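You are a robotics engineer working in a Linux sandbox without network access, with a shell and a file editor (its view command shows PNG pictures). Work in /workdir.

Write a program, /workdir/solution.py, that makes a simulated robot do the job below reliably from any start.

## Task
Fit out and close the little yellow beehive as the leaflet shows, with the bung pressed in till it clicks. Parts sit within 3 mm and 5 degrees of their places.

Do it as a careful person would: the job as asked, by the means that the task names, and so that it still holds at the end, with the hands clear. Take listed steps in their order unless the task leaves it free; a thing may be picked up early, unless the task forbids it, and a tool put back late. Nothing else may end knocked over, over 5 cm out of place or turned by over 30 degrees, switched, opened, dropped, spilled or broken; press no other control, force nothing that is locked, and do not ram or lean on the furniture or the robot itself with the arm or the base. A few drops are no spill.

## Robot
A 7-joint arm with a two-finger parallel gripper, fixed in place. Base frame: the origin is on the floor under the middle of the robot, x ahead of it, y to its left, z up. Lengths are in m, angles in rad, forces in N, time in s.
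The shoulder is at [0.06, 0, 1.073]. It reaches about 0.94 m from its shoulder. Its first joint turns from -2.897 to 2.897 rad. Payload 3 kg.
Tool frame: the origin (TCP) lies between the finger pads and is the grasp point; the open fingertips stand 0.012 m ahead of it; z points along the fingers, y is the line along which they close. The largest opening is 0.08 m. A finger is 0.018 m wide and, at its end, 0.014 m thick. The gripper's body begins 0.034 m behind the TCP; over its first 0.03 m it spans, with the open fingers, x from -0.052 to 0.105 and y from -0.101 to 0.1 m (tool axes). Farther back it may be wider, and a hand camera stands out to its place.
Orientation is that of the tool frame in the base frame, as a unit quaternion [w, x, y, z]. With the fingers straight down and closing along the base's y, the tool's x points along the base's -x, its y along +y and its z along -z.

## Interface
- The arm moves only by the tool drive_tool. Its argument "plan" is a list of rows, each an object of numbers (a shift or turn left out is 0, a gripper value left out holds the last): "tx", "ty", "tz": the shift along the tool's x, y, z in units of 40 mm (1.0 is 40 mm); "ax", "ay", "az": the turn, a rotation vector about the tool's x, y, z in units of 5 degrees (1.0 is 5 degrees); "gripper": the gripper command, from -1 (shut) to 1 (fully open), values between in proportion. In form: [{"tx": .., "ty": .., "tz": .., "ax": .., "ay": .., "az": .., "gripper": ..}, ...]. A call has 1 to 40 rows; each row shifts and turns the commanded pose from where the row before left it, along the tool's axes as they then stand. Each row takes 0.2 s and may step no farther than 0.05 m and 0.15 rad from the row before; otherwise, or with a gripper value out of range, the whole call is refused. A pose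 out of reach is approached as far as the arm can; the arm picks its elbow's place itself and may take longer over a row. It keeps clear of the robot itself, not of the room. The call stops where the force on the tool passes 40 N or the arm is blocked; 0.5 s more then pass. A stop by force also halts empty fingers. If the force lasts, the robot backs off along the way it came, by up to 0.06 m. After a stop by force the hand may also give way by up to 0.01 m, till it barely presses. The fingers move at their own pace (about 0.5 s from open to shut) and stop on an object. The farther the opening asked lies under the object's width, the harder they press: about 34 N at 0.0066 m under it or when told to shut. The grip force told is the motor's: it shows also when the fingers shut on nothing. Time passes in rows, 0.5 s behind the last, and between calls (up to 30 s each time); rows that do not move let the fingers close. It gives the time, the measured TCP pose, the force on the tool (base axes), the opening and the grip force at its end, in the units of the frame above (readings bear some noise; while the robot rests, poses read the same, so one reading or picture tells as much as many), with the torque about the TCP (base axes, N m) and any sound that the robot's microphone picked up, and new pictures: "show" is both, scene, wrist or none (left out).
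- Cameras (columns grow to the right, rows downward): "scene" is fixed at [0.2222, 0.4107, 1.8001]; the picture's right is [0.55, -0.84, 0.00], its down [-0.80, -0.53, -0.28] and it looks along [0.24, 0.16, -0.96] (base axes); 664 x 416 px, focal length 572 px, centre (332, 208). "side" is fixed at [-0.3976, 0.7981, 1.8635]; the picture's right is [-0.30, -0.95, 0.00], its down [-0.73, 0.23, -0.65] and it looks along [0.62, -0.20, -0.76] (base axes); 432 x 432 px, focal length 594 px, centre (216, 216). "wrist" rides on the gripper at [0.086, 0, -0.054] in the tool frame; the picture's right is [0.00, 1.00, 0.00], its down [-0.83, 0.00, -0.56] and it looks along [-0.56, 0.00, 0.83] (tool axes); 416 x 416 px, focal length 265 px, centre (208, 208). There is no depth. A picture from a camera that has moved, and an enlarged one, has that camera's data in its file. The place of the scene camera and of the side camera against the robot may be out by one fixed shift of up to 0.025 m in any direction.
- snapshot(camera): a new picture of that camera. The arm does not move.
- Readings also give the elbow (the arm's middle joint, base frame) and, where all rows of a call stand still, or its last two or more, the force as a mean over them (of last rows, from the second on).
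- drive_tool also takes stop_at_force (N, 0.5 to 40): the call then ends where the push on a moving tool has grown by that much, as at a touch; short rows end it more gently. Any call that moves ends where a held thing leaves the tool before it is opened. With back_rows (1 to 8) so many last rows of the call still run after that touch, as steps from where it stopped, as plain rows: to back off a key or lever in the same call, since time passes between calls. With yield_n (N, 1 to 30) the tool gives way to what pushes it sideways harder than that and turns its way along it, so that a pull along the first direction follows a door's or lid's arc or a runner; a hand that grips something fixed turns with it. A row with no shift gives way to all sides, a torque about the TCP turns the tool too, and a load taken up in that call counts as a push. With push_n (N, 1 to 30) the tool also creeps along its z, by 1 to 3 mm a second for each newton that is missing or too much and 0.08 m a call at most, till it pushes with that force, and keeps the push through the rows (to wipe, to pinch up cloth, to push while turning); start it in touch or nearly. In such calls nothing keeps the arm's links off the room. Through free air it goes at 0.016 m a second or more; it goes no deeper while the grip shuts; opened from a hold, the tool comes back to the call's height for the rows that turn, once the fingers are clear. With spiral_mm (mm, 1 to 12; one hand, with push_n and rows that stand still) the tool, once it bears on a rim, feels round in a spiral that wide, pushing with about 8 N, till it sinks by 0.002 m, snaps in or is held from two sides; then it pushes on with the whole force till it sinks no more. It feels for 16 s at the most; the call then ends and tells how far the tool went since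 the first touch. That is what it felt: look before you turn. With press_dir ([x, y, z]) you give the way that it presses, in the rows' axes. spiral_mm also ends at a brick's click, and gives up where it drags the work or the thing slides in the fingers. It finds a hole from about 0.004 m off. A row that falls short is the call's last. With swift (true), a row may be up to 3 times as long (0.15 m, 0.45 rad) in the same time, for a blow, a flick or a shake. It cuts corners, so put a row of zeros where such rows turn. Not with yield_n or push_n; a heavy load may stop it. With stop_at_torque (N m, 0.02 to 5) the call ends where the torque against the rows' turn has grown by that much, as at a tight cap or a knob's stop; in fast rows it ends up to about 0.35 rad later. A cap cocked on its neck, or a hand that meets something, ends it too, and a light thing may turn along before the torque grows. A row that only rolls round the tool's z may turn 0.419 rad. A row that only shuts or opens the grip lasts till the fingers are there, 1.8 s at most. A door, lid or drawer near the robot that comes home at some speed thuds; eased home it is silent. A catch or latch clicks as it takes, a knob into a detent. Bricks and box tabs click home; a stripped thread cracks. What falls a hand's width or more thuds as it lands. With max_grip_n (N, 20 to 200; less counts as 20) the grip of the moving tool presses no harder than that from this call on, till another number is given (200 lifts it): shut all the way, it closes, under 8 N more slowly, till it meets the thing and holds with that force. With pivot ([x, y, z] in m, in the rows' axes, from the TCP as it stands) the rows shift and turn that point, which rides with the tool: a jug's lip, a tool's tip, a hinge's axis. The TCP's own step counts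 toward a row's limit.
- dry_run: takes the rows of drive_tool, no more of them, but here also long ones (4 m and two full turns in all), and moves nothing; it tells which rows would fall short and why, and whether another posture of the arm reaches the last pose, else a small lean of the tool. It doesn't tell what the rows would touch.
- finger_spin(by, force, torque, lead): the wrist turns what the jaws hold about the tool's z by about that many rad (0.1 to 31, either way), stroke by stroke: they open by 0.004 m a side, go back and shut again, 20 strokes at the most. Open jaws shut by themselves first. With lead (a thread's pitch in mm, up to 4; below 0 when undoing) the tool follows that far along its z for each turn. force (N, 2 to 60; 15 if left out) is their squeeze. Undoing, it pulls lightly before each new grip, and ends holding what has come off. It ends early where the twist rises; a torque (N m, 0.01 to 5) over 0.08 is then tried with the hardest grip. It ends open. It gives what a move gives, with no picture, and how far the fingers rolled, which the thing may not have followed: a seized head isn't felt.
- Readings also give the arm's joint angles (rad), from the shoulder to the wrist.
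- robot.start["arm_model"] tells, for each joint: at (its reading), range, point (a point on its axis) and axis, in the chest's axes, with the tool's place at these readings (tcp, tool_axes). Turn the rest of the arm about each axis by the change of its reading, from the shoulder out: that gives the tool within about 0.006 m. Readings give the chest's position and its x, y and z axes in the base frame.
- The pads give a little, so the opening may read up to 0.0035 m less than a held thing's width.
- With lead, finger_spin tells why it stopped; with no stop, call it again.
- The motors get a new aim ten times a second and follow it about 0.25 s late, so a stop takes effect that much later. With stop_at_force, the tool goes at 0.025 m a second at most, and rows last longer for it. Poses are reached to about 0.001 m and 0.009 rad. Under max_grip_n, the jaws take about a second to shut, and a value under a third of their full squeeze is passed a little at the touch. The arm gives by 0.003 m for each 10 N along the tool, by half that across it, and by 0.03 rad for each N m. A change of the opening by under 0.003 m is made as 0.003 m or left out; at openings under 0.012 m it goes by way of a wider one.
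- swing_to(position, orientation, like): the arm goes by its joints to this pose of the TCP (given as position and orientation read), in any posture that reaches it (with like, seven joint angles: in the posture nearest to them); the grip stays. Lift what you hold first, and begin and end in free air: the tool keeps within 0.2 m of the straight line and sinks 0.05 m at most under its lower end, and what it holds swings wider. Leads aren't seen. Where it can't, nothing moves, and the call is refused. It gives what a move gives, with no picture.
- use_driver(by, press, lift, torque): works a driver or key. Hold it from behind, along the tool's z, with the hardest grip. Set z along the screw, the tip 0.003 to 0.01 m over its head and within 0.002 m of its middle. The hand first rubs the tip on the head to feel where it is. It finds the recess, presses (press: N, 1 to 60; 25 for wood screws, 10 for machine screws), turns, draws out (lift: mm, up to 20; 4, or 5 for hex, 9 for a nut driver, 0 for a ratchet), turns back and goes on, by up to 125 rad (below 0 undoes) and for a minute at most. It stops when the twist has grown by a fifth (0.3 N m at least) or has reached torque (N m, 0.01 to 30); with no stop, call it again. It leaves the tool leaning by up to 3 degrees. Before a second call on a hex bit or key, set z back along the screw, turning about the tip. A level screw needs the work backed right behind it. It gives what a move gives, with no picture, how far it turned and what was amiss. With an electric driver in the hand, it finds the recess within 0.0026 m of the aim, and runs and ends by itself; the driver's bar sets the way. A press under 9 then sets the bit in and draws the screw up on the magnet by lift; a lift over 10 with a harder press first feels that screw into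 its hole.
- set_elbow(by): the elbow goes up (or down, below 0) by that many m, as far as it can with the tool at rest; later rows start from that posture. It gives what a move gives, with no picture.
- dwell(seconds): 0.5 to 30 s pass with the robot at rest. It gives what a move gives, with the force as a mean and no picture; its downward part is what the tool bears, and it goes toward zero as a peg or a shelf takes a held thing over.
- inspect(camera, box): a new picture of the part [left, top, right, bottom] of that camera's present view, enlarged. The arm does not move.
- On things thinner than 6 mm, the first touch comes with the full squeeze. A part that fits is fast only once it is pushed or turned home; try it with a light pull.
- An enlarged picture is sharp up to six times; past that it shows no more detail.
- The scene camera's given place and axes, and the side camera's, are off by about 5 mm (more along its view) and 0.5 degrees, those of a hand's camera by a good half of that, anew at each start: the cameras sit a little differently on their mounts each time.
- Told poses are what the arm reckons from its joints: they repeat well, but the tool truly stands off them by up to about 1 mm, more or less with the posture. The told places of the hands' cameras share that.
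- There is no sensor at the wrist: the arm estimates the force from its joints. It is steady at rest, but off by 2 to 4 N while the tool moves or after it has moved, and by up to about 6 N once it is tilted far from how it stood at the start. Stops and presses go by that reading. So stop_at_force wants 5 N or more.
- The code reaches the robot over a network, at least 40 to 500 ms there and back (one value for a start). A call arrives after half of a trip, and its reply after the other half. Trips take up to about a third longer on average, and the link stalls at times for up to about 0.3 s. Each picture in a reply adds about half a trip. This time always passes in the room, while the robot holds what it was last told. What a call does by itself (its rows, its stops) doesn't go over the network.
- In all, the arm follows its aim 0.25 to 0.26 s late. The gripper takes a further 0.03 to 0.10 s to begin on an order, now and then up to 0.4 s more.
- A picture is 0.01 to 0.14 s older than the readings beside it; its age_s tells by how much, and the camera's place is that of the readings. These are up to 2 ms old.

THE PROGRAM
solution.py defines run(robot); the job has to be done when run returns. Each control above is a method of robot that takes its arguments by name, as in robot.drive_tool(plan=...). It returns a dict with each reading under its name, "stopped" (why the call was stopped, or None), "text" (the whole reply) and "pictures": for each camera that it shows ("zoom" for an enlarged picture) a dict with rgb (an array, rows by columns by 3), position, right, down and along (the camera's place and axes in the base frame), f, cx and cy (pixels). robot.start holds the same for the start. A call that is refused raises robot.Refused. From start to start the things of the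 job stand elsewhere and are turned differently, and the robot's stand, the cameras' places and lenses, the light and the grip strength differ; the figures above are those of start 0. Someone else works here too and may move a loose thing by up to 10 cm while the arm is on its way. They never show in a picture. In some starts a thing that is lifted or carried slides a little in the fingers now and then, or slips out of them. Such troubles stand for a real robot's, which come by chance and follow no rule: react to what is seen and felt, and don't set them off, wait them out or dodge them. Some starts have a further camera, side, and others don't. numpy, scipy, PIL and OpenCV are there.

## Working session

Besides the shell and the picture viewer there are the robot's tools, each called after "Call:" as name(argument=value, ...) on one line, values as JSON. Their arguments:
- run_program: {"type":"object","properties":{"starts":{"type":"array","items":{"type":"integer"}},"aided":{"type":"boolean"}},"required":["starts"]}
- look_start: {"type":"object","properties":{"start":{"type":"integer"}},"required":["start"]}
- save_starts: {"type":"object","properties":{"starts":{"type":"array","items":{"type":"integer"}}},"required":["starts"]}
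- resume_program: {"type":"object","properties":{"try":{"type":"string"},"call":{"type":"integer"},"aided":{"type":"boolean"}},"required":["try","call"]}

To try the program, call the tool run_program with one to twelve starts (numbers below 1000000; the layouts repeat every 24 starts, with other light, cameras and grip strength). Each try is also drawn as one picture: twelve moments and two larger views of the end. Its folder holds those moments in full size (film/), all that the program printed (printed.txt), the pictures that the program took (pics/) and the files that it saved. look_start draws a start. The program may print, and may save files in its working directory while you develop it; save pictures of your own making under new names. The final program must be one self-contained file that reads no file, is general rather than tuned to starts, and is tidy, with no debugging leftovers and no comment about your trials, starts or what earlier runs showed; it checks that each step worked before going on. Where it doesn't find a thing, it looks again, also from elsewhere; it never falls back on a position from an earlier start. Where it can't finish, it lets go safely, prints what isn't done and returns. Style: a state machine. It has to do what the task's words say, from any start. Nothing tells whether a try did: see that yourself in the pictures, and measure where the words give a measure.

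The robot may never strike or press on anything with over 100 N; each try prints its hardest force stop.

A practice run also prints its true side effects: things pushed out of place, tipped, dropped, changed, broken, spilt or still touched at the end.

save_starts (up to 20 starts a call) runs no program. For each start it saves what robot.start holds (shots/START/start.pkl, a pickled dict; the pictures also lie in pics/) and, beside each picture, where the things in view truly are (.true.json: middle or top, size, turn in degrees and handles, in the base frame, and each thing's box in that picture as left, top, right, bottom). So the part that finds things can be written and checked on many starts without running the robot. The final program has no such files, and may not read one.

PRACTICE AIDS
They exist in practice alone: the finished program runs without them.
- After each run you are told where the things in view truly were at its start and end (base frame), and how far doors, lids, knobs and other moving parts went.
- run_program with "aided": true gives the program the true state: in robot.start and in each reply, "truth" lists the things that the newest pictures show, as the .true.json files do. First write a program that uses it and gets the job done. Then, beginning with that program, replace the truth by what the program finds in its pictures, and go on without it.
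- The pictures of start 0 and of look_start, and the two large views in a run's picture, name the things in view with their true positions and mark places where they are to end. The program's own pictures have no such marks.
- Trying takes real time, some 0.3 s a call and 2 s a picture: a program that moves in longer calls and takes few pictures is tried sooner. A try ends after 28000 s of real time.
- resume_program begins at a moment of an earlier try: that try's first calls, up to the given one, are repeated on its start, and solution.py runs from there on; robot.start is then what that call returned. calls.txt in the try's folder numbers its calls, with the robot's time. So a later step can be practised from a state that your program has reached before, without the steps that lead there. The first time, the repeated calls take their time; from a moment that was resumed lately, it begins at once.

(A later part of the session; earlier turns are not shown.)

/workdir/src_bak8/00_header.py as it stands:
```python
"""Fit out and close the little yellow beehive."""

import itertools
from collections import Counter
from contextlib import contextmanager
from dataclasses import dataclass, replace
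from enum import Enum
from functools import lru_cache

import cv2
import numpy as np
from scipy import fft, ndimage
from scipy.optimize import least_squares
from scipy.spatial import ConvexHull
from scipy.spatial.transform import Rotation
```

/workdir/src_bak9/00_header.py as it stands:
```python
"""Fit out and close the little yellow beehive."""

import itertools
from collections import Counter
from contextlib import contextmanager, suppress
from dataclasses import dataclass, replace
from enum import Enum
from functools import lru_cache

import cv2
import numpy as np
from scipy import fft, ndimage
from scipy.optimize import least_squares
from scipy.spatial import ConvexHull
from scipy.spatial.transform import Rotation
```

```bash
cd /workdir; cat src/00_header.py src/70_machine.py
```

```text
"""Fit out and close the little yellow beehive.

The leaflet's order is: queen excluder, feeder, four comb frames, entrance block, crown board, bung, roof.
Each thing is found by its colour and measured by fitting a box model's edges to the hand camera's pictures.
The state machine in `Job` takes each part, feels it down onto its seat and looks at it there before going on.
A part that has been moved, has slid or has slipped out is found again and taken anew.
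"""

import itertools
from collections import Counter
from contextlib import contextmanager, suppress
from dataclasses import dataclass, replace
from enum import Enum
from functools import lru_cache

import cv2
import numpy as np
from scipy import fft, ndimage
from scipy.optimize import least_squares
from scipy.spatial import ConvexHull
from scipy.spatial.transform import Rotation



# ----------------------------------------------------------------------------
# The state machine
# ----------------------------------------------------------------------------

class State(Enum):
    """Each state's value names the method that runs it and returns the next state."""
    FIND_HIVE = "find_hive"
    CALIBRATE = "calibrate"
    SURVEY = "survey"
    GLANCE = "glance"
    CHOOSE = "choose"
    MAKE_ROOM = "make_room"
    LOCATE = "locate"
    GRASP = "grasp"
    CARRY = "carry"
    INSERT = "insert"
    RETRY = "retry"
    PRESS = "press"
    RELEASE = "release"
    CHECK = "check"
    SLIPPED = "slipped"
    SEARCH = "search"
    RECOVER = "recover"
    SWEEP = "sweep"
    BACK_OFF = "back_off"
    PUT_BACK = "put_back"
    GIVE_UP = "give_up"
    FINISH = "finish"
    END = None


TABLE_HEIGHTS = np.arange(0.6, 0.91, 0.05)
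BEARINGS = np.array([0, -35, 35, -70, 70]) * DEG      # bearings, from the first one, from which to look for the hive
OVERVIEWS = [(0, 0), (0.28, 0), (-0.29, 0), (0.36, 0.14), (0.36, -0.14), (-0.36, 0.14), (-0.36, -0.14), (0, -0.16)]
IN_HOLDER = MM_DEG * [0.7, 0.7, 0.3, 0.2, 1, 0.4]
ON_SEAT = MM_DEG * [1.5, 1.5, 0.3, 0.3, 0.5, 1.5]
OFF_SEAT = MM_DEG * [2, 2, 2, 2, 2, 2]
SWAYS = (0, 3, -3)  # mm across the hive, for one try after another to get a part's foot past the rim
MOST_TRIES = 7      # to seat a part, before it is put back and taken anew
MOST_VISITS = 24    # to one state during one of the leaflet's steps


class Job:
    def __init__(self, robot):
        self.robot = robot
        self.arm = Arm(robot)
        self.home = self.arm.aim
        self.bench = Bench(self.arm)
        self.todo = leaflet_steps(self.bench)
        self.planner = Planner(self.bench, self.todo)
        self.plan = None
        self.glances = []           # (tool pose, view) from before the part was taken
        self.former = None          # the part's pose in those views
        self.origin = None          # the step that would put it back where it was taken
        self.held = None            # its pose in the tool's frame
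        self.tracked = False        # whether the last pictures of it bore that out
        self.last_seen = None       # its pose when it left the fingers
        self.misses = []            # the places (mm from its seat) where it has been held up since it was taken
        self.went_home = False      # whether it has been felt to go home since then or, the bung, heard to click
        self.reworks = 0            # how often a step has been gone over again because the next one kept failing
        self.halted = None          # the state in which a move was last blocked
        self.visits = Counter()     # how often each state has run for the present step

    def run(self):
        state = State.FIND_HIVE
        while state is not State.END:
            self.visits[state] += 1
            if self.visits[state] > MOST_VISITS:
                state = State.END if state is State.GIVE_UP else State.GIVE_UP
                continue
            dbg('==', state.name, self.todo[0].part.name if self.todo else '')
            try:
                state = getattr(self, state.value)()
            except Slipped:
                dbg('SLIPPED', np.round(offset(self.arm.tool @ self.held, self.bench.hive.pose)[:3] / MM))
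                self.let_go()
                state = State.SLIPPED
            except (Blocked, self.robot.Refused):
                dbg('BLOCKED')
                self.halted = self.halted if state is State.BACK_OFF else state
                state = State.BACK_OFF
            except Exception as error:      # whatever else goes wrong, a held part has to be set down
                print(f"Stopped in {state.name}: {error!r}")
                state = State.END if state in (State.GIVE_UP, State.FINISH) else State.GIVE_UP

    @property
    def part(self):
        return self.todo[0].part

    # Getting to know the bench

    def find_hive(self):
        """Find the hive roughly in a wide view, then exactly from close by. Each new try is made from elsewhere."""
        arm, bench, tries = self.arm, self.bench, self.visits[State.FIND_HIVE] - 1
        if tries:
            bearing = arm.reach.bearing(self.home[:3, 3]) + BEARINGS[tries % len(BEARINGS)]
            lookout = hand_pose(apply(upright(arm.reach.shoulder, bearing), (0.42, 0, 0.16)), bearing, 45 * DEG)
            arm.rise(lookout[2, 3] - arm.aim[2, 3])
            arm.cross(lookout)
        rough, backing = max((spot_hive(view, TABLE_HEIGHTS, arm.reach.shoulder, 0.95)
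                              for view in [arm.scene()] + ([arm.look()] if tries else [])), key=second)
        dbg('scene hive', backing)
        if backing > 0.4:
            top = apply(rough, (0, 0, HIVE.high[2]))
            arm.rise(rough[2, 3] + 0.36 - arm.aim[2, 3])
            arm.cross(arm.view_pose(top, arm.reach.bearing(top) + np.pi, 0, 0.31))
            T, backing = spot_hive(arm.look(), rough[2, 3] + np.arange(-0.04, 0.041, 0.02), top, 0.12)
            dbg('wrist hive', backing)
            if backing > 0.75:
                bench.table.pose, bench.hive.place = T, np.eye(4)
                return State.CALIBRATE
        return State.FIND_HIVE

    def calibrate(self):
        """See the hive from four sides: that gives the table's height and the hand camera's true seat."""
        arm, bench = self.arm, self.bench
        T, sightings = bench.hive.pose, []
        top = apply(T, (0, 0, HIVE.high[2]))
        for swing, tilt in np.array([(80, 0), (180, -10), (270, 10), (0, 35)]) * DEG:
            arm.cross(arm.view_pose(top, arm.reach.bearing(top) + swing, tilt, 0.29))
            view = arm.look(HIVE.corners(T, 12 * MM))
            seen, backing = track(HIVE, T, [view], spans_for(HIVE, (16, 16, 9, 0, 0, 1)), ANYWHERE)
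            dbg('calib', backing)
            if backing < 0.7:
                return State.FIND_HIVE
            sightings.append((view, fit(HIVE, seen, [view], ANYWHERE, 1.5 * MM)))
        T, arm.mount = calibrate(sightings)
        dbg('mount', np.round(offset(arm.mount, np.eye(4)) / MM_DEG, 2), 'hive', T[:3, 3], yaw_of(T) / DEG)
        bench.table.pose = upright(T[:3, 3], yaw_of(T))
        return State.SURVEY

    def overview(self, point):
        """A wide view of the table round a point, from above all that stands there."""
        arm = self.arm
        bearing = arm.reach.bearing(point)
        tool = arm.view_pose(apply(upright(point, bearing), (0.04, 0, 0)), bearing, 22 * DEG, 0.46)
        arm.rise(tool[2, 3] - arm.aim[2, 3])
        arm.cross(tool)
        return arm.look()

    def survey(self):
        bench, views = self.bench, []
        for count, (x, y) in enumerate(OVERVIEWS, 1):
            views.append(self.overview(apply(bench.table.pose, (x, y, 0))))
            if count < 3:
                continue
            if bench.leaflet.pose is None:
                T = spot_leaflet(views, bench.table.pose)
                bench.leaflet.place = None if T is None else inverse(bench.table.pose) @ T
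            for thing in bench.loose:
                if thing.pose is None:
                    bench.find(thing, views if count == 3 else views[-1:], bench.table.pose[:3, 3], 0.6)
            if all(thing.pose is not None for thing in bench.things):
                break
        bench.note_extent()
        for thing in bench.things: dbg('  at', thing.name, None if thing.pose is None else (np.round(thing.pose[:3, 3], 4), round(yaw_of(thing.pose) / DEG, 1)))
        return State.GLANCE

    def glance(self):
        """Look over both ends of the next part's way, for what has moved and for comparing should it get lost."""
        arm, bench, part = self.arm, self.bench, self.part
        if part.pose is None:
            return State.SWEEP
        way = (part.pose - bench.hive.pose)[:3, 3] * [1, 1, 0]
        way = way if np.linalg.norm(way) > 0.2 else 0.2 * unit(way + 0.01 * bench.hive.pose[:3, 0])
        arm.open(WIDE_OPEN)
        self.glances = []
        for point in bench.hive.pose[:3, 3] + np.outer((0, 1), way):
            view = self.overview(point)
            bench.review(view, point)
            self.glances.append((arm.aim, view))
        self.former = part.pose
        dbg('STATE', [(t.name, t.holder and t.holder.name, None if t.pose is None else np.round(t.pose[:3], 5).tolist()) for t in [bench.table, *bench.things]])
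        return State.CHECK if self.todo[0].again and not self.visits[State.CHECK] else State.CHOOSE

    # Taking a part

    def choose(self):
        step = self.todo[0]
        self.plan = self.planner.plan(step)
        if self.plan: dbg('plan', self.plan.cost, np.round(self.plan.grip.tool[:3, 3] / MM, 1), 'tilt', round(np.arcsin(self.entry()[2, 0]) / DEG), 'entry', np.round(offset(self.plan.grip.entry, self.plan.grip.tool) / MM_DEG), 'drop', self.plan.drop, *(['STAGING', np.round(offset(self.plan.step.goal, self.bench.hive.pose) / MM_DEG), 'lean', lean_of(self.plan.step.goal @ self.plan.place) / DEG] if self.plan.step is not step else []))
        return State.LOCATE if self.plan else State.MAKE_ROOM

    def make_room(self):
        """The fingers can't get at the part: push it out into the open, or else shift a neighbour first."""
        arm, step = self.arm, self.todo[0]
        shove = self.part.holder not in self.bench.holders and self.planner.shove(self.part)
        if shove:
            begin, end, pushed = shove
            dbg('SHOVE!', np.round(offset(begin, self.bench.hive.pose) / MM_DEG), np.round((end - begin)[:3, 3] / MM))
            arm.open(0)
            self.bench.travel(arm.reach.drawn_in(raised(backed(begin, 0.03), 0.03), 0))
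            if arm.feel(backed(begin, 0.03), 5 * MM) and arm.settle(begin):
                arm.feel(end, 3 * MM, 9)
                arm.feel(between(arm.aim, begin, 0.1))
                self.part.pose = pushed
            arm.rise(LIFT, 0.012)
            return State.SEARCH
        aside = not step.aside and self.planner.clearing(step)
        if not aside:
            return State.GIVE_UP
        dbg('CLEARING!', aside.part.name, np.round(offset(aside.goal, aside.part.pose) / MM_DEG))
        if aside.part in self.bench.holders and strayed(aside.part.shape, aside.goal, aside.part.pose) > 0.038:
            self.todo.insert(1, self.planner.set_down(aside.part, aside.part.pose))
        self.todo.insert(0, aside)
        self.origin = self.last_seen = None
        return State.GLANCE

    def entry(self):
        """The tool's pose for closing on the part."""
        return self.part.pose @ self.plan.pick @ self.plan.grip.entry

    def over_part(self, by):
        """The same with the fingertips drawn back to this far over the part."""
        entry = self.entry()
        top = self.part.shape.corners(self.part.pose)[:, 2].max()
        return self.arm.reach.drawn_in(backed(entry, min(top - lowest(entry, fingers(0)), 0.04) + by), 0)

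    def sight_part(self):
        """Look at the part, and first at its holder if it has one; False if it isn't where it was."""
        bench, part = self.bench, self.part
        whole = part.holder if part.holder in bench.holders else part
        view = self.arm.look(whole.shape.corners(whole.pose, 12 * MM))
        if whole is part:
            return bench.follow(part, view, (10, 10, 0, 0, 0, 10))
        return (bench.follow(whole, view)
                and bench.follow(part, view, (2, 0, 0, 0, 4, 0), IN_HOLDER, part.pose @ shift(z=8 * MM), step=MM))

    def locate(self):
        arm, bench, part = self.arm, self.bench, self.part
        was, over = part.pose, self.over_part(0.05)
        bench.travel(arm.reach.drawn_in(raised(over, max(bench.floor + 0.17 - over[2, 3], 0))))
        if arm.reach.room(self.entry(), bench.obstacles())[1] < 0.1:
            arm.level_elbow()
        if bench.review(arm.look(), was[:3, 3]):
            return State.GLANCE
        arm.open(self.plan.grip.wide)
        if not self.sight_part():
            return State.SEARCH
        return State.GRASP if strayed(part.shape, was, part.pose) < 7 * MM else State.CHOOSE

    def grasp(self):
        arm, bench, plan, part = self.arm, self.bench, self.plan, self.part
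        if not arm.feel(self.over_part(12 * MM), 5 * MM, 10):
            self.planner.setbacks.append(self.entry())
            return State.SEARCH
        if not self.sight_part():
            return State.SEARCH
        arm.move(self.over_part(12 * MM))
        arm.settle(self.entry())
        dbg('at grasp', np.round(offset(arm.tool, self.entry()) / MM_DEG, 2), arm.force)
        if arm.tool[2, 3] > self.entry()[2, 3] + 2 * MM:
            return self.missed_grasp()
        arm.shut()
        dbg('shut', arm.width / MM, np.round(offset(arm.tool, self.entry()) / MM_DEG, 2), arm.force)
        if not plan.grip.holds(arm.width):
            arm.open(plan.grip.wide)
            return self.missed_grasp()
        self.held, arm.load, self.misses = inverse(plan.grip.tool), arm.width, []
        self.went_home = False
        self.origin = replace(plan.step, base=part.holder, seat=part.place, halts=plan.step.halts[:1], over=None)
        bench.lodge(part, None, None)
        arm.rise(20 * MM, 5 * MM)
        return State.CARRY

    def missed_grasp(self):
        self.planner.setbacks.append(self.entry())
        self.arm.move(self.over_part(12 * MM), 5 * MM)
        return State.CHOOSE if self.visits[State.GRASP] % 3 else State.RECOVER

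    # Seating it

    def over_seat(self, place):
        """The tool's pose that has the held part at this place (mm) from its seat."""
        step = self.plan.step
        return shift(*step.base.pose[:3, :3] @ place * MM) @ step.goal @ self.plan.place @ inverse(self.held)

    def from_seat(self):
        """Where (mm) the held part is, seen from its seat."""
        step = self.plan.step
        return (self.arm.tool @ self.held - step.goal @ self.plan.place)[:3, 3] @ step.base.pose[:3, :3] / MM

    def height(self):
        return self.from_seat()[2]

    def carry(self):
        """Take the part to its first halt; a frame goes along the middle of the frame holder and of the hive."""
< truncated lines 312-334 >
...m.tool @ self.held, slide if abs(slide) > 3.5 * MM else 0)
        self.tracked = backing > 0.45
        if self.tracked:
            self.held = inverse(arm.tool) @ T
        return views[0]

    def sight_base(self, base, view, T):
        """Measure where a base stands, with the part at T. False if it isn't there, None if too little of it shows."""
        bench, hidden_by = self.bench, [(T, self.part.shape.hull)]
        if base is bench.table:
            return None
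        seen = Outline(base.shape, base.pose, view, [*bench.around(base), *hidden_by]).share_seen
        if seen < 0.4 and bench.adjust(base, view, hidden_by):
            return True
        for least, ranges in ((0.13, (8, 8, 0, 0, 0, 3)), (0.25, (16, 16, 0, 0, 0, 9))):
            if seen > least and bench.follow(base, view, ranges, BENEATH, hidden_by=hidden_by):
                return True
        return None if seen < 0.4 else False

    def line_up(self, halt):
        """Bring the part to this place before its seat, looking at both; False if that fails."""
        for _ in range(3):
            before = self.over_seat(halt)
            free = self.arm.feel(before, 4 * MM)
            view = self.sight_held()
            if self.sight_base(self.plan.step.base, view, self.arm.tool @ self.held) is False:
                return False
            if np.abs(offset(self.over_seat(halt), before) / MM_DEG).max() < 2.5:
                break
            self.arm.rise(self.over_seat(halt)[2, 3] - self.arm.aim[2, 3], 5 * MM)
        return free

    def lower(self, nudge):
        """Feel the part down onto its seat, or as far as the fingers can go; False if it hasn't got there."""
        arm, plan, step = self.arm, self.plan, self.plan.step
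        sag = (arm.tool @ inverse(plan.grip.tool) - arm.tool @ self.held)[2, 3]
        last = (plan.drop - sag) / MM if plan.drop else -12
        free = arm.feel(self.over_seat((*step.halts[-1][:2], max(step.mouths[0], last) + 6)), 3 * MM)
        free = free and all(arm.settle(self.over_seat((*nudge, max(mouth, last)))) for mouth in step.mouths)
        dbg('mouth', free, np.round(offset(arm.tool @ self.held, step.goal @ plan.place) / MM_DEG, 1))
        if free and last < step.mouths[-1]:
            free = arm.feel(raised(arm.aim, (last - self.height()) * MM))
        if not free and step.slack + 4 < self.height() < step.mouths[0] - 20:      # well in, and rubbing
            dbg('RUBBING!', self.height())
            free = arm.feel(raised(arm.aim, (last - self.height()) * MM), force=2 * TOUCH)
        dbg('down', free, np.round(offset(arm.tool @ self.held, step.goal @ plan.place) / MM_DEG, 1), arm.force)
        if plan.drop:
            return self.height() < last + 3
        if free or self.height() > step.slack:
            self.sight_held()
        return -8 < self.height() < step.slack

    def insert(self):
        """Try to seat the part. If the last try leaves it nearly home, it may be let go there and looked at."""
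        arm, step = self.arm, self.plan.step
        arm.heard = ""
        at_seat = [(x, y) for x, y, height in self.misses if height < step.mouths[0] + 20]
        sway = SWAYS[(len(self.misses) - len(at_seat)) % len(SWAYS)]
        halts = [halt for halt in step.halts if halt[2] < self.height() + 10] or step.halts[-1:]
        if all(self.line_up((x, y + sway, height)) for x, y, height in halts):
            if self.misses and not self.tracked and step is not self.origin:
                return State.PUT_BACK
            last_try = len(self.misses) == MOST_TRIES - 1 and not step.snug or step.base is self.bench.table
            self.went_home = self.lower(likeliest(at_seat))
            if self.went_home or last_try and -8 < self.height() < 24:
                return State.PRESS if self.part is self.bench.bung and step is self.todo[0] else State.RELEASE
        dbg('INSERT FAILED', self.height())
        return State.RETRY

    def retry(self):
        """Draw the part back for another try: straight out of its seat, then to the last halt that it has passed."""
        arm, step, height = self.arm, self.plan.step, self.height()
        self.misses.append(self.from_seat())
        x, y, halt = next((halt for halt in step.halts[::-1] if halt[2] > height), step.halts[0])
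        arm.rise((step.mouths[0] - 6 - height) * MM, 5 * MM)
        arm.feel(self.over_seat((x, y, max(step.mouths[0], height) + 6)), 3 * MM)
        arm.rise((halt - self.height()) * MM, 5 * MM)
        return State.INSERT if len(self.misses) < MOST_TRIES else State.PUT_BACK

    def press(self):
        """Press the bung harder, step by step, till it clicks; then ease off."""
        arm, idle, self.went_home = self.arm, self.arm.force, False
        for _ in range(9):
            arm.feel(raised(arm.aim, -3 * MM), MM, 15)
            dbg('pressed', self.height(), arm.force, arm.heard)
            self.went_home = "snap" in arm.heard
            if self.went_home or np.linalg.norm(arm.force - idle) > 30:
                break
        arm.rise(arm.tool[2, 3] - arm.aim[2, 3], 3 * MM)
        return State.RELEASE if self.went_home else State.RETRY

    def let_go(self):
        self.last_seen, self.held = self.arm.tool @ self.held @ inverse(self.plan.pick), None

    def release(self):
        arm, plan, step = self.arm, self.plan, self.plan.step
        arm.open(max(plan.grip.loose, arm.width + 3.5 * MM))
        self.let_go()
        self.bench.lodge(step.part, step.base, step.seat)
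        arm.rise(LIFT, 0.012)
        if step is self.todo[0]:
            return State.CHECK
        if lean_of(self.last_seen) > 7 * DEG:
            return State.RECOVER
        if step is self.origin and step.base is self.bench.table and self.todo[0].over and self.reworks < 2:
            self.reworks += 1
            return self.go_on_with([self.todo[0].over, *self.todo])
        return State.GLANCE if step is self.origin else State.CHOOSE

    def close_views(self, T, base):
        """Views of the part, at about T, from one side after another; the base shows how they fit together."""
        arm, bench, shape = self.arm, self.bench, self.part.shape
        points, measured = shape.corners(T, 25 * MM), False
        if base is not bench.table:
            points = np.vstack([points, base.shape.corners(base.pose)])
        for tool in bench.viewpoints(self.part, T, base)[:3]:
            bench.travel(tool)
            view, was = arm.look(points), base.pose
            found = self.sight_base(base, view, T)
            if measured and strayed(base.shape, was, base.pose) < 4 * MM:
                view.camera, base.pose = was @ inverse(base.pose) @ view.camera, was
            measured = measured or found
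            yield view

    def seated(self, T):
        """Whether the part is on its seat in this pose. After each try to set it right, a little less is asked."""
        step, shape = self.todo[0], self.part.shape
        x, y, z, *angles = offset(nearest_turn(shape.alike(T), step.goal), step.goal) / MM_DEG
        if step.aside:
            return np.hypot(x, y) < 10 and abs(z) < 6 and np.linalg.norm(angles) < 10
        if step.snug and not self.went_home:
            return False
        limit = max(step.tolerance, min(step.tolerance + 0.35 * (self.visits[State.CHECK] - 1), 2.7))
        level = np.hypot(*angles[:2]) < (1.5 if shape in (BOARD, ROOF) else 3.5)
        square = abs(angles[2]) < (0.55 * limit if shape is BOARD else 3.5) or shape is BUNG
        return np.hypot(x, y) < limit and abs(z) < 2.4 and level and square

    def go_on_with(self, steps):
        self.todo = steps
        self.glances, self.origin, self.last_seen, self.went_home = [], None, None, False
        self.visits.clear()
        return State.GLANCE if self.todo else State.FINISH

    def check(self):
        """Look at the part until the views together tell a pose on its seat from the best one off it."""
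        step, part, views, sure = self.todo[0], self.part, [], False
        on_seat = rival = None
        for view in self.close_views(step.goal, step.base):
            views.append(view)
            others = self.bench.around(part, True, apart=True)
            on_seat = track(part.shape, step.goal, views, spans_for(part.shape, (3, 3, 0, 0, 0, 2), MM), ON_SEAT,
                            others=others, hints=on_seat[:1] if on_seat else ())
            rival = track(part.shape, raised(step.goal, 5 * MM), views, spans_for(part.shape, (6, 4, 4, 5, 0, 2)),
                          OFF_SEAT, others=others, hints=rival[:1] if rival else ())
            dbg('CHECK', part.name, on_seat[1], np.round(offset(on_seat[0], step.goal) / MM_DEG, 1), 'rival', rival[1], np.round(offset(rival[0], step.goal) / MM_DEG, 1))
            T = (on_seat if on_seat[1] > rival[1] - 0.035 * len(views) else rival)[0]
            sure = support(part.shape, T, views, others, 1.2 * MM) > 0.95 - 0.15 * len(views)
            if sure and self.seated(T) and len(views) > bool(self.plan and self.plan.drop):
                part.pose = T
                return self.go_on_with(self.todo[1:])
        dbg('OFFSEAT!')
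        if sure and on_seat[1] > 0.75:
            part.pose = T
            return State.CHOOSE
        return State.RECOVER

    # Troubles

    def slipped(self):
        """A part that slips out just over the place where it came from has most likely dropped back."""
        self.arm.rise(0.06, 0.012)
        if strayed(self.part.shape, self.last_seen, self.origin.goal) < 0.03 and lean_of(self.origin.goal) < 5 * DEG:
            self.bench.lodge(self.part, self.origin.base, self.origin.seat)
            return State.CHOOSE
        return State.RECOVER

    def search(self):
        """Look for the part, or its holder, upright on the table round where it was last seen."""
        bench, part = self.bench, self.part
        thing = part.holder if part.holder in bench.holders else part
        was = thing.pose
        if thing.holder is bench.table and lean_of(was) < 5 * DEG:
            if bench.find(thing, [self.overview(was[:3, 3])], was[:3, 3], 0.3):
                if strayed(thing.shape, was, thing.pose) > 4 * MM or self.visits[State.SEARCH] % 2:
                    return State.GLANCE if self.origin is None else State.CHOOSE
        return State.RECOVER

    def recover(self):
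        """Find a part that has got away, in whatever posture, from what has changed since the glances."""
        arm, bench, step, part = self.arm, self.bench, self.todo[0], self.part
        believed = [] if part.pose is None else [part.pose]
        expected = believed + [T for T in (self.last_seen, step.goal, self.former) if T is not None]
        bench.lodge(part, None, None)
        traces = []
        for tool, before in self.glances:
            arm.rise(tool[2, 3] - arm.aim[2, 3])
            arm.cross(tool)
            arm.open(WIDE_OPEN)
            traces.append(Traces(before, arm.look(), bench.solids(exact=True), (self.former, part.shape.hull)))
        hunt = Hunt(part.shape, traces, bench, expected, self.visits[State.RECOVER])
        dbg('HUNT', part.name, [np.round(T[:3], 5).tolist() for T in expected])
        for hints in [believed] * len(believed) + [[]] * 3:
            guesses = hunt.guesses(hints)
            middle = apply(guesses[0], part.shape.middle)
            base = next((bench.topmost(thing) for thing in (bench.hive, bench.rack) if thing.pose is not None
                         and distance(middle[None], thing.pose, thing.shape.hull)[0] < 0.05), bench.table)
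            views = list(self.close_views(guesses[0], base))
            T, backing = hunt.settle(guesses, views) if views else (guesses[0], 0.0)
            dbg('FOUND!', backing, hunt.rate(T), np.round(offset(T, bench.hive.pose) / MM_DEG, 1), 'middle', apply(T, part.shape.middle), 'lean', lean_of(T) / DEG)
            if backing + 0.2 * max(hunt.rate(T) - 0.8, 0) > 0.6:
                return self.note_found(nearest_turn(part.shape.alike(T), self.former),
                                       bench.hive if base.root is bench.hive else bench.table)
            hunt.rule_out(middle)
        return State.SWEEP

    def note_found(self, T, base):
        step, part = self.todo[0], self.part
        if self.seated(T):
            self.bench.lodge(part, step.base, inverse(step.base.pose) @ T)
            return self.go_on_with(self.todo[1:])
        if self.origin and self.origin.base in self.bench.holders and strayed(part.shape, T, self.origin.goal) < 4 * MM:
            base, T = self.origin.base, self.origin.goal
        self.bench.lodge(part, base, inverse(base.pose) @ T)
        return State.CHOOSE

    def sweep(self):
        """Look all over the bench for the part, or its holder, standing upright."""
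        bench, part = self.bench, self.part
        thing = part.holder if part.holder in bench.holders else part
        if thing in bench.loose:
            bench.lodge(thing, bench.table, None)
            for x, y in OVERVIEWS:
                point = apply(bench.table.pose, (x, y, 0))
                if bench.find(thing, [self.overview(point)], point, 0.3):
                    return State.GLANCE
        return State.RECOVER if self.glances and self.visits[State.SWEEP] < 3 else State.GIVE_UP

    def back_off(self):
        """Get clear after a blocked move, and take up what was being done."""
        arm, bench = self.arm, self.bench
        arm.drive(divided(arm.aim, arm.reach.drawn_in(raised(arm.aim, 0.04), 0), 8 * MM, 0.1))
        arm.unwind()
        if bench.extent is None:
            return State.FIND_HIVE
        if self.held is not None:
            return State.CARRY if self.visits[State.BACK_OFF] % 2 else State.PUT_BACK
        if self.halted is State.RELEASE:
            return State.CHECK if self.plan.step is self.todo[0] else State.CHOOSE
        if self.halted in (State.LOCATE, State.GRASP):
            self.planner.setbacks.append(self.entry())
            return State.CHOOSE
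        return self.halted

    def put_back(self):
        """Return the part to where it came from, so as to have the hand and its camera free."""
        if self.plan.step is self.origin:
            return State.GIVE_UP
        self.planner.setbacks.append(self.origin.goal @ self.plan.pick @ self.plan.grip.entry)
        self.plan, self.misses = replace(self.plan, step=self.origin, place=self.plan.pick, drop=0.0), []
        return State.CARRY

    # Ending

    def give_up(self):
        arm = self.arm
        if self.held is not None:
            arm.feel(raised(arm.aim, self.bench.floor - arm.aim[2, 3]), 4 * MM)
            arm.open(self.plan.grip.loose)
            self.let_go()
        print("Not done:", ", ".join(dict.fromkeys(step.part.name for step in self.todo)))
        return State.FINISH

    def finish(self):
        if self.bench.table.pose is not None:
            self.arm.rise(self.bench.floor + 0.3 - self.arm.aim[2, 3])
        return State.END


def run(robot):
    Job(robot).run()
```

View /workdir/runs/062_start145/film.png

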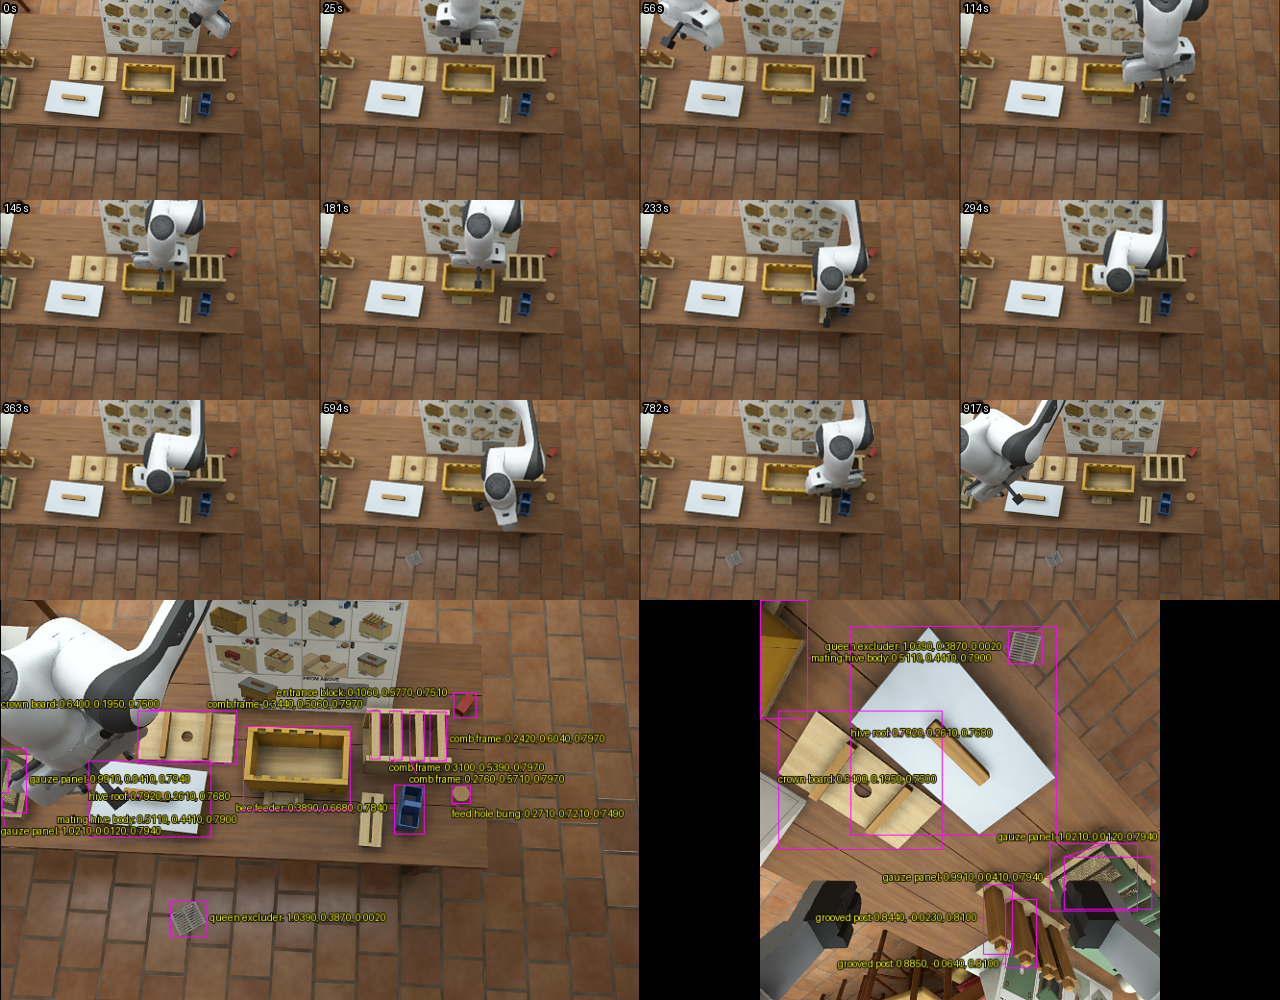

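```bash
cd /workdir; cat runs/062_start145/printed.txt; wc -l runs/062_start145/calls.txt; cut -c1-220 runs/062_start145/calls.txt | sed -n 1,90p; ls runs/062_start145/pics | head -60
```

```text
Not done: queen excluder, feeder, comb frame 1, comb frame 2, comb frame 3, comb frame 4, entrance block, crown board, bung, roof
372 runs/062_start145/calls.txt
1 0.5 s snapshot
2 8.1 s drive_tool
3 12.6 s drive_tool
4 12.6 s snapshot
5 19.1 s drive_tool
6 19.1 s inspect
7 25.5 s drive_tool
8 25.6 s inspect
9 31.5 s drive_tool
10 31.6 s inspect
11 38.8 s drive_tool
12 38.9 s inspect
13 41.1 s drive_tool
14 43.4 s drive_tool
15 43.6 s snapshot
16 48.2 s drive_tool
17 48.3 s snapshot
18 56.3 s drive_tool
19 56.4 s snapshot
20 75.5 s drive_tool
21 76.7 s drive_tool
22 76.8 s snapshot
23 82.5 s drive_tool
24 82.6 s snapshot
25 93.1 s drive_tool
26 95.3 s drive_tool
27 95.4 s snapshot
28 100.4 s drive_tool
29 100.5 s snapshot
30 106.7 s drive_tool
31 106.8 s snapshot
32 108.2 s drive_tool
33 110.5 s drive_tool
34 110.7 s snapshot
35 114.2 s drive_tool
36 114.3 s snapshot
37 117.5 s drive_tool
38 118.3 s drive_tool
39 118.5 s snapshot
40 119.9 s drive_tool
41 120.0 s inspect
42 123.0 s drive_tool
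43 123.1 s inspect
44 124.2 s drive_tool
45 126.6 s drive_tool
46 127.4 s drive_tool
47 128.2 s drive_tool
48 129.1 s drive_tool
49 129.9 s drive_tool
50 130.8 s drive_tool
51 131.6 s drive_tool
52 132.4 s drive_tool
53 133.2 s drive_tool
54 134.4 s drive_tool
55 135.8 s drive_tool
56 137.4 s drive_tool
57 142.2 s drive_tool
58 143.0 s drive_tool
59 144.5 s drive_tool
60 144.6 s snapshot
61 144.8 s inspect
62 146.9 s drive_tool
63 148.3 s drive_tool
64 148.4 s snapshot
65 148.6 s inspect
66 150.7 s drive_tool
67 151.5 s drive_tool
68 151.6 s snapshot
69 151.8 s inspect
70 153.7 s drive_tool
71 154.9 s drive_tool
72 155.7 s drive_tool
73 156.5 s drive_tool
74 157.3 s drive_tool
75 158.1 s drive_tool
76 158.9 s drive_tool
77 160.6 s drive_tool
78 160.7 s snapshot
79 160.8 s inspect
80 162.9 s drive_tool
81 163.7 s drive_tool
82 164.6 s drive_tool
83 164.7 s snapshot
84 164.8 s inspect
85 166.6 s drive_tool
86 167.7 s drive_tool
87 168.5 s drive_tool
88 169.3 s drive_tool
89 170.1 s drive_tool
90 170.9 s drive_tool
000_scene.json
000_scene.png
000_side.json
000_side.png
000_wrist.json
000_wrist.png
001_scene.json
001_scene.png
005_wrist.json
005_wrist.png
008_zoom.json
008_zoom.png
011_zoom.json
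011_zoom.png
014_zoom.json
014_zoom.png
017_zoom.json
017_zoom.png
020_wrist.json
020_wrist.png
023_wrist.json
023_wrist.png
026_wrist.json
026_wrist.png
030_wrist.json
030_wrist.png
033_wrist.json
033_wrist.png
037_wrist.json
037_wrist.png
040_wrist.json
040_wrist.png
043_wrist.json
043_wrist.png
046_wrist.json
046_wrist.png
049_wrist.json
049_wrist.png
052_wrist.json
052_wrist.png
054_zoom.json
054_zoom.png
057_zoom.json
057_zoom.png
076_wrist.json
076_wrist.png
077_zoom.json
077_zoom.png
081_wrist.json
081_wrist.png
082_zoom.json
082_zoom.png
085_wrist.json
085_wrist.png
086_zoom.json
086_zoom.png
096_wrist.json
096_wrist.png
097_zoom.json
097_zoom.png
```

```bash
cd /workdir; cat dev/build.sh; dev/build.sh; sed -n 308,338p src/70_machine.py
```

```text
#!/bin/bash
# build.sh [extra files] : dev build with recorder;  build.sh final : clean build
cd /workdir
if [ "$1" = final ]; then python dev/final.py; else cat src/*.py "$@" dev/hook.py > solution.py; fi
python -m py_compile solution.py && rm -rf __pycache__ && wc -l solution.py
2464 solution.py
        T, backing = track_held(shape, arm.tool @ self.held, views, arm.tool, self.bench.around(exact=True))
        dbg('HELD1' if strayed(shape, T, arm.tool @ self.held) > 2 * MM else 'held', backing, np.round(offset(inverse(arm.tool) @ T @ self.plan.grip.tool, np.eye(4)) / MM_DEG, 1))
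        if shape is ROOF:       # it shows little more than its rounded handle, which tells only of a clear slide
            slide = (T - arm.tool @ self.held)[2, 3]
            T = raised(arm.tool @ self.held, slide if abs(slide) > 3.5 * MM else 0)
        self.tracked = backing > 0.45
        if self.tracked:
            self.held = inverse(arm.tool) @ T
        return views[0]

    def sight_base(self, base, view, T):
        """Measure where a base stands, with the part at T. False if it isn't there, None if too little of it shows."""
        bench, hidden_by = self.bench, [(T, self.part.shape.hull)]
        if base is bench.table:
            return None
        seen = Outline(base.shape, base.pose, view, [*bench.around(base), *hidden_by]).share_seen
        if seen < 0.4 and bench.adjust(base, view, hidden_by):
            return True
        for least, ranges in ((0.13, (8, 8, 0, 0, 0, 3)), (0.25, (16, 16, 0, 0, 0, 9))):
            if seen > least and bench.follow(base, view, ranges, BENEATH, hidden_by=hidden_by):
                return True
        return None if seen < 0.4 else False

    def line_up(self, halt):
        """Bring the part to this place before its seat, looking at both; False if that fails."""
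        for _ in range(3):
            before = self.over_seat(halt)
            free = self.arm.feel(before, 4 * MM)
            view = self.sight_held()
            if self.sight_base(self.plan.step.base, view, self.arm.tool @ self.held) is False:
                return False
```

Call:
run_program(starts=[145,148])

```text
start 145: the program ran to its end; ended at 307 s after 143 calls; force stops 0; side effects: none; picture: runs/063_start145/film.png
truly, at the start (base frame, m): comb frame middle [0.344, 0.506, 0.797], turned 136.0 degrees; comb frame middle [0.31, 0.539, 0.797], turned 136.0 degrees; comb frame middle [0.276, 0.571, 0.797], turned 136.0 degrees; comb frame middle [0.242, 0.604, 0.797], turned 136.0 degrees; queen excluder middle [0.463, 0.627, 0.789], turned 132.0 degrees; bee feeder middle [0.389, 0.668, 0.784], turned 127.0 degrees; entrance block middle [0.106, 0.577, 0.751], turned 10.0 degrees; crown board middle [0.64, 0.195, 0.75], turned 135.0 degrees; hive roof middle [0.792, 0.261, 0.768], turned 131.0 degrees; feed hole bung middle [0.271, 0.721, 0.749], turned 46.0 degrees; frame holder middle [0.293, 0.555, 0.79], turned 136.0 degrees; beehive leaflet middle [0.33, 0.259, 0.873], turned 135.0 degrees; mating hive body middle [0.511, 0.441, 0.79], turned 135.0 degrees; excluder holder middle [0.462, 0.629, 0.751], turned 132.0 degrees
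truly, at the end (base frame, m): comb frame middle [0.344, 0.506, 0.797], turned 136.0 degrees; comb frame middle [0.31, 0.539, 0.797], turned 136.0 degrees; comb frame middle [0.276, 0.571, 0.797], turned 136.0 degrees; comb frame middle [0.242, 0.604, 0.797], turned 136.0 degrees; queen excluder middle [0.466, 0.46, 0.794], turned 135.0 degrees; bee feeder middle [0.447, 0.479, 0.794], turned 135.0 degrees; entrance block middle [0.106, 0.577, 0.751], turned 10.0 degrees; crown board middle [0.64, 0.195, 0.75], turned 135.0 degrees; hive roof middle [0.792, 0.261, 0.768], turned 131.0 degrees; feed hole bung middle [0.271, 0.721, 0.749], turned 46.0 degrees; mating hive body middle [0.511, 0.441, 0.79], turned 135.0 degrees; excluder holder middle [0.462, 0.629, 0.751], turned 132.0 degrees
Not done: comb frame 1, comb frame 2, comb frame 3, comb frame 4, entrance block, crown board, bung, roof

start 148: the program ran to its end; ended at 922 s after 521 calls; force stops 0; side effects: none; picture: runs/063_start148/film.png
truly, at the start (base frame, m): comb frame middle [0.284, 0.565, 0.797], turned 138.0 degrees; comb frame middle [0.249, 0.597, 0.797], turned 138.0 degrees; comb frame middle [0.214, 0.628, 0.797], turned 138.0 degrees; comb frame middle [0.179, 0.66, 0.797], turned 138.0 degrees; queen excluder middle [0.364, 0.73, 0.789], turned 161.0 degrees; bee feeder middle [0.275, 0.828, 0.784], turned -92.0 degrees; entrance block middle [0.499, 0.623, 0.751], turned 148.0 degrees; crown board middle [0.603, 0.25, 0.75], turned 139.0 degrees; hive roof middle [0.727, 0.357, 0.768], turned 130.0 degrees; feed hole bung middle [0.173, 0.771, 0.749], turned -93.0 degrees; beehive leaflet middle [0.259, 0.33, 0.873], turned 135.0 degrees; mating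 hive body middle [0.44, 0.511, 0.79], turned 135.0 degrees; grooved post middle [0.773, 0.048, 0.81], turned -135.0 degrees
truly, at the end (base frame, m): comb frame middle [0.485, 0.442, 0.797], turned 135.0 degrees; comb frame middle [0.461, 0.465, 0.797], turned 135.0 degrees; comb frame middle [0.436, 0.49, 0.797], turned 135.0 degrees; comb frame middle [0.413, 0.515, 0.797], turned 135.0 degrees; queen excluder middle [0.394, 0.531, 0.794], turned 135.0 degrees; bee feeder middle [0.376, 0.55, 0.794], turned -45.0 degrees; entrance block middle [0.5, 0.529, 0.761], turned -45.0 degrees; crown board middle [0.428, 0.5, 0.85], turned 135.0 degrees; hive roof middle [0.428, 0.5, 0.858], turned 135.0 degrees; feed hole bung middle [0.428, 0.5, 0.849], turned -93.0 degrees; mating hive body middle [0.44, 0.511, 0.79], turned 135.0 degrees; excluder holder middle [0.362, 0.73, 0.751], turned 162.0 degrees; frame holder middle [0.232, 0.613, 0.79], turned 138.0 degrees; beehive leaflet middle [0.259, 0.33, 0.873], turned 135.0 degrees
```

```bash
cd /workdir; ls runs/063_start145; cat dev/rng; cut -c1-260 runs/063_start145/log.txt | grep -v STATE | head -150
```

```text
calls.txt
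film
film.png
log.txt
pics
printed.txt
rec00.pkl
solution.py
#!/bin/bash
W=${4:-105} /workdir/dev/lg $1 | awk -F'[][]' -v a=$2 -v b=$3 '$2>=a && $2<=b' | grep -v "STOP touch\|lookout\|at grasp"; echo
[0] == FIND_HIVE queen excluder
[1] scene hive 0.870
[4] wrist hive 0.974
[4] == CALIBRATE queen excluder
[6] calib 0.978
[8] calib 0.964
[10] calib 0.962
[12] calib 0.985
[12] mount [-0.66  0.08  4.25  0.17 -0.02 -0.17] hive [0.4981 0.4285 0.7393] 135.262
[12] == SURVEY queen excluder
[19] find frame holder False 0.560
[19] find roof True 0.831
[19] find crown board False 0.560
[19] find excluder holder True 0.894
[19] find feeder True 0.478
[19] find entrance block True 0.897
[19] find bung True 0.932
[22] find frame holder False 0.560
[22] find crown board False 0.560
[24] find frame holder False 0.560
[24] find crown board False 0.560
[27] find frame holder False 0.560
[27] find crown board False 0.560
[29] find frame holder False 0.560
[29] find crown board False 0.560
[31] find frame holder False 0.560
[31] find crown board False 0.560
[31]   at hive body (array([0.4981, 0.4285, 0.7393]), np.float64(135.3))
[31]   at leaflet (array([0.4205, 0.3787, 0.7393]), np.float64(135.3))
[31]   at queen excluder (array([0.4619, 0.6304, 0.7443]), np.float64(132.3))
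[31]   at comb frame 1 None
[31]   at comb frame 2 None
[31]   at comb frame 3 None
[31]   at comb frame 4 None
[31]   at frame holder None
[31]   at roof (array([0.7915, 0.2622, 0.7393]), np.float64(-48.7))
[31]   at crown board None
[31]   at excluder holder (array([0.4619, 0.6304, 0.7393]), np.float64(132.3))
[31]   at feeder (array([0.39  , 0.6677, 0.7393]), np.float64(128.8))
[31]   at entrance block (array([0.1067, 0.5764, 0.7393]), np.float64(-169.6))
[31]   at bung (array([0.2699, 0.7214, 0.7393]), np.float64(-180.0))
[31] == GLANCE queen excluder
[36] == CHOOSE queen excluder
[36] plan 0.171 [-0.  -0.4 80.6] tilt 4 entry [ 0. -0.  0. -0. -0.  0.] drop 0.000
[36] == LOCATE queen excluder
[36] travel 9 [381. 281. 181.]
[41] follow excluder holder 1.000 [-0.5  1.4  0.1  0.  -0.  -0. ] seen 0.946
[41] far queen excluder 1.000 [ 0.2 -0.3 -0.   0.  -3.  -0. ] 0.605
[41] follow queen excluder 1.000 [ 0.2 -0.3 -0.   0.  -3.  -0. ] seen 0.647
[41] == GRASP queen excluder
[43] follow excluder holder 1.000 [-0.2 -0.1 -0.1  0.   0.  -0. ] seen 0.929
[43] follow queen excluder 1.000 [-0.1 -0.  -0.   0.   0.  -0. ] seen 0.559
[51] at grasp [-0.24  0.24 -0.11  0.27  0.12 -0.01] [-3.3  0.8 -1. ]
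[52] shut 4.200 [-0.32  0.18 -0.02  0.12  0.18 -0.01] [-3.2  0.8 -1. ]
[53] == CARRY queen excluder
[53] travel 22 [130. 208. 208.]
[56] == INSERT queen excluder
[59] held 0.985 [-0.1 -0.1  0.2  0.1 -0.4 -0.2]
[59] follow hive body 0.955 [-0.1  0.  -0.  -0.  -0.   0. ] seen 0.795
[65] mouth True [-0.4 -0.3 94.2 -0.   0.3  0.1]
[67]    STOP stopped in row 10: the force on the tool changed by as much as was asked; the commanded pose now lies on the row's line, as far along as the tool got [0.4649, 0.4591, 0.8304] [0.4, 4.2, -0.7]
[67] down False [ 0.2 -1.2  0.3 -0.   0.3 -0. ] [ 0.4  4.2 -0.7]
[67] == RELEASE queen excluder
[69] == CHECK queen excluder
[69] travel 13 [201. 201. 218.]
[71] follow hive body 0.979 [ 0.3 -0.   0.2 -0.  -0.1  0. ] seen 0.670
[71] CHECK queen excluder 0.918 [-1.  -0.3  0.   0.  -0.1 -0. ] rival 0.904 [-0.9 -2.9  2.4 -0.8 -0.8 -0.3]
[71] == GLANCE feeder
[77] == CHOOSE feeder
[77] plan 0.449 [-0.4  0.  81.6] tilt 4 entry [ 0. -0.  0. -0. -0. -0.] drop 0.000
[77] == LOCATE feeder
[77] travel 30 [381. 170. 170.]
[80] find hive body False 0.560
[80] find entrance block False 0.560
[82] follow feeder 0.905 [ 1.5  0.5 -0.   0.  -0.  -1.4] seen 0.950
[82] == GRASP feeder
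[84] follow feeder 0.866 [-0.1 -0.1 -0.   0.  -0.   0.1] seen 0.950
[94] at grasp [-0.06  0.45 -0.39 -0.12 -0.06  0.12] [-2.6 -0.8 -1.1]
[95] shut 12.000 [-0.18 -0.53 -0.5  -0.02 -0.11  0.13] [-1.5 -0.7 -1.2]
[96] == CARRY feeder
[96] travel 26 [108. 204. 204.]
[99] == INSERT feeder
[102] held 0.858 [ 0.8 -0.  -0.2  0.  -1.  -0.1]
[102] adjust hive body 0.953 [ 0.2 -0.1  0.1  0.  -0.  -0. ]
[116] mouth True [ 0.   0.2  3.1 -0.1 -0.1  0.2]
[117]    STOP stopped in row 3: the force on the tool changed by as much as was asked; the commanded pose now lies on the row's line, as far along as the tool got [0.4454, 0.4811, 0.8319] [-0.6, 1.7, -1.8]
[117] down False [ 0.2  0.2  0.8 -0.1 -0.1  0.2] [-0.6  1.7 -1.8]
[117] == RELEASE feeder
[119] == CHECK feeder
[119] travel 3 [203. 203. 222.]
[121] follow hive body 0.988 [-0.3 -0.   0.1  0.  -0.  -0. ] seen 0.507
[121] CHECK feeder 0.572 [-1.  -0.4 -0.  -0.  -0.  -0.3] rival 0.648 [-3.1  3.2  5.5  2.5 -0.3  0.8]
[121] travel 28 [222. 222. 222.]
[123] follow hive body 0.936 [-0.4 -0.1 -0.2 -0.1  0.1  0. ] seen 0.721
[123] CHECK feeder 0.647 [-0.7 -0.1 -0.1 -0.  -0.1  0.1] rival 0.642 [ 0.5 -0.4 -0.5 -0.3 -0.9  0.3]
[123] == GLANCE comb frame 1
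[123] == SWEEP comb frame 1
[127] find frame holder False 0.560
[129] find frame holder False 0.560
[131] find frame holder False 0.560
[134] find frame holder False 0.560
[136] find frame holder False 0.560
[139] find frame holder False 0.560
[141] find frame holder False 0.560
[143] find frame holder False 0.560
[143] == GIVE_UP comb frame 1
[143] PRINT Not done: comb frame 1, comb frame 2, comb frame 3, comb frame 4, entrance block, crown board, bung, roof
[143] == FINISH comb frame 1
[143] cpu 36.545
```

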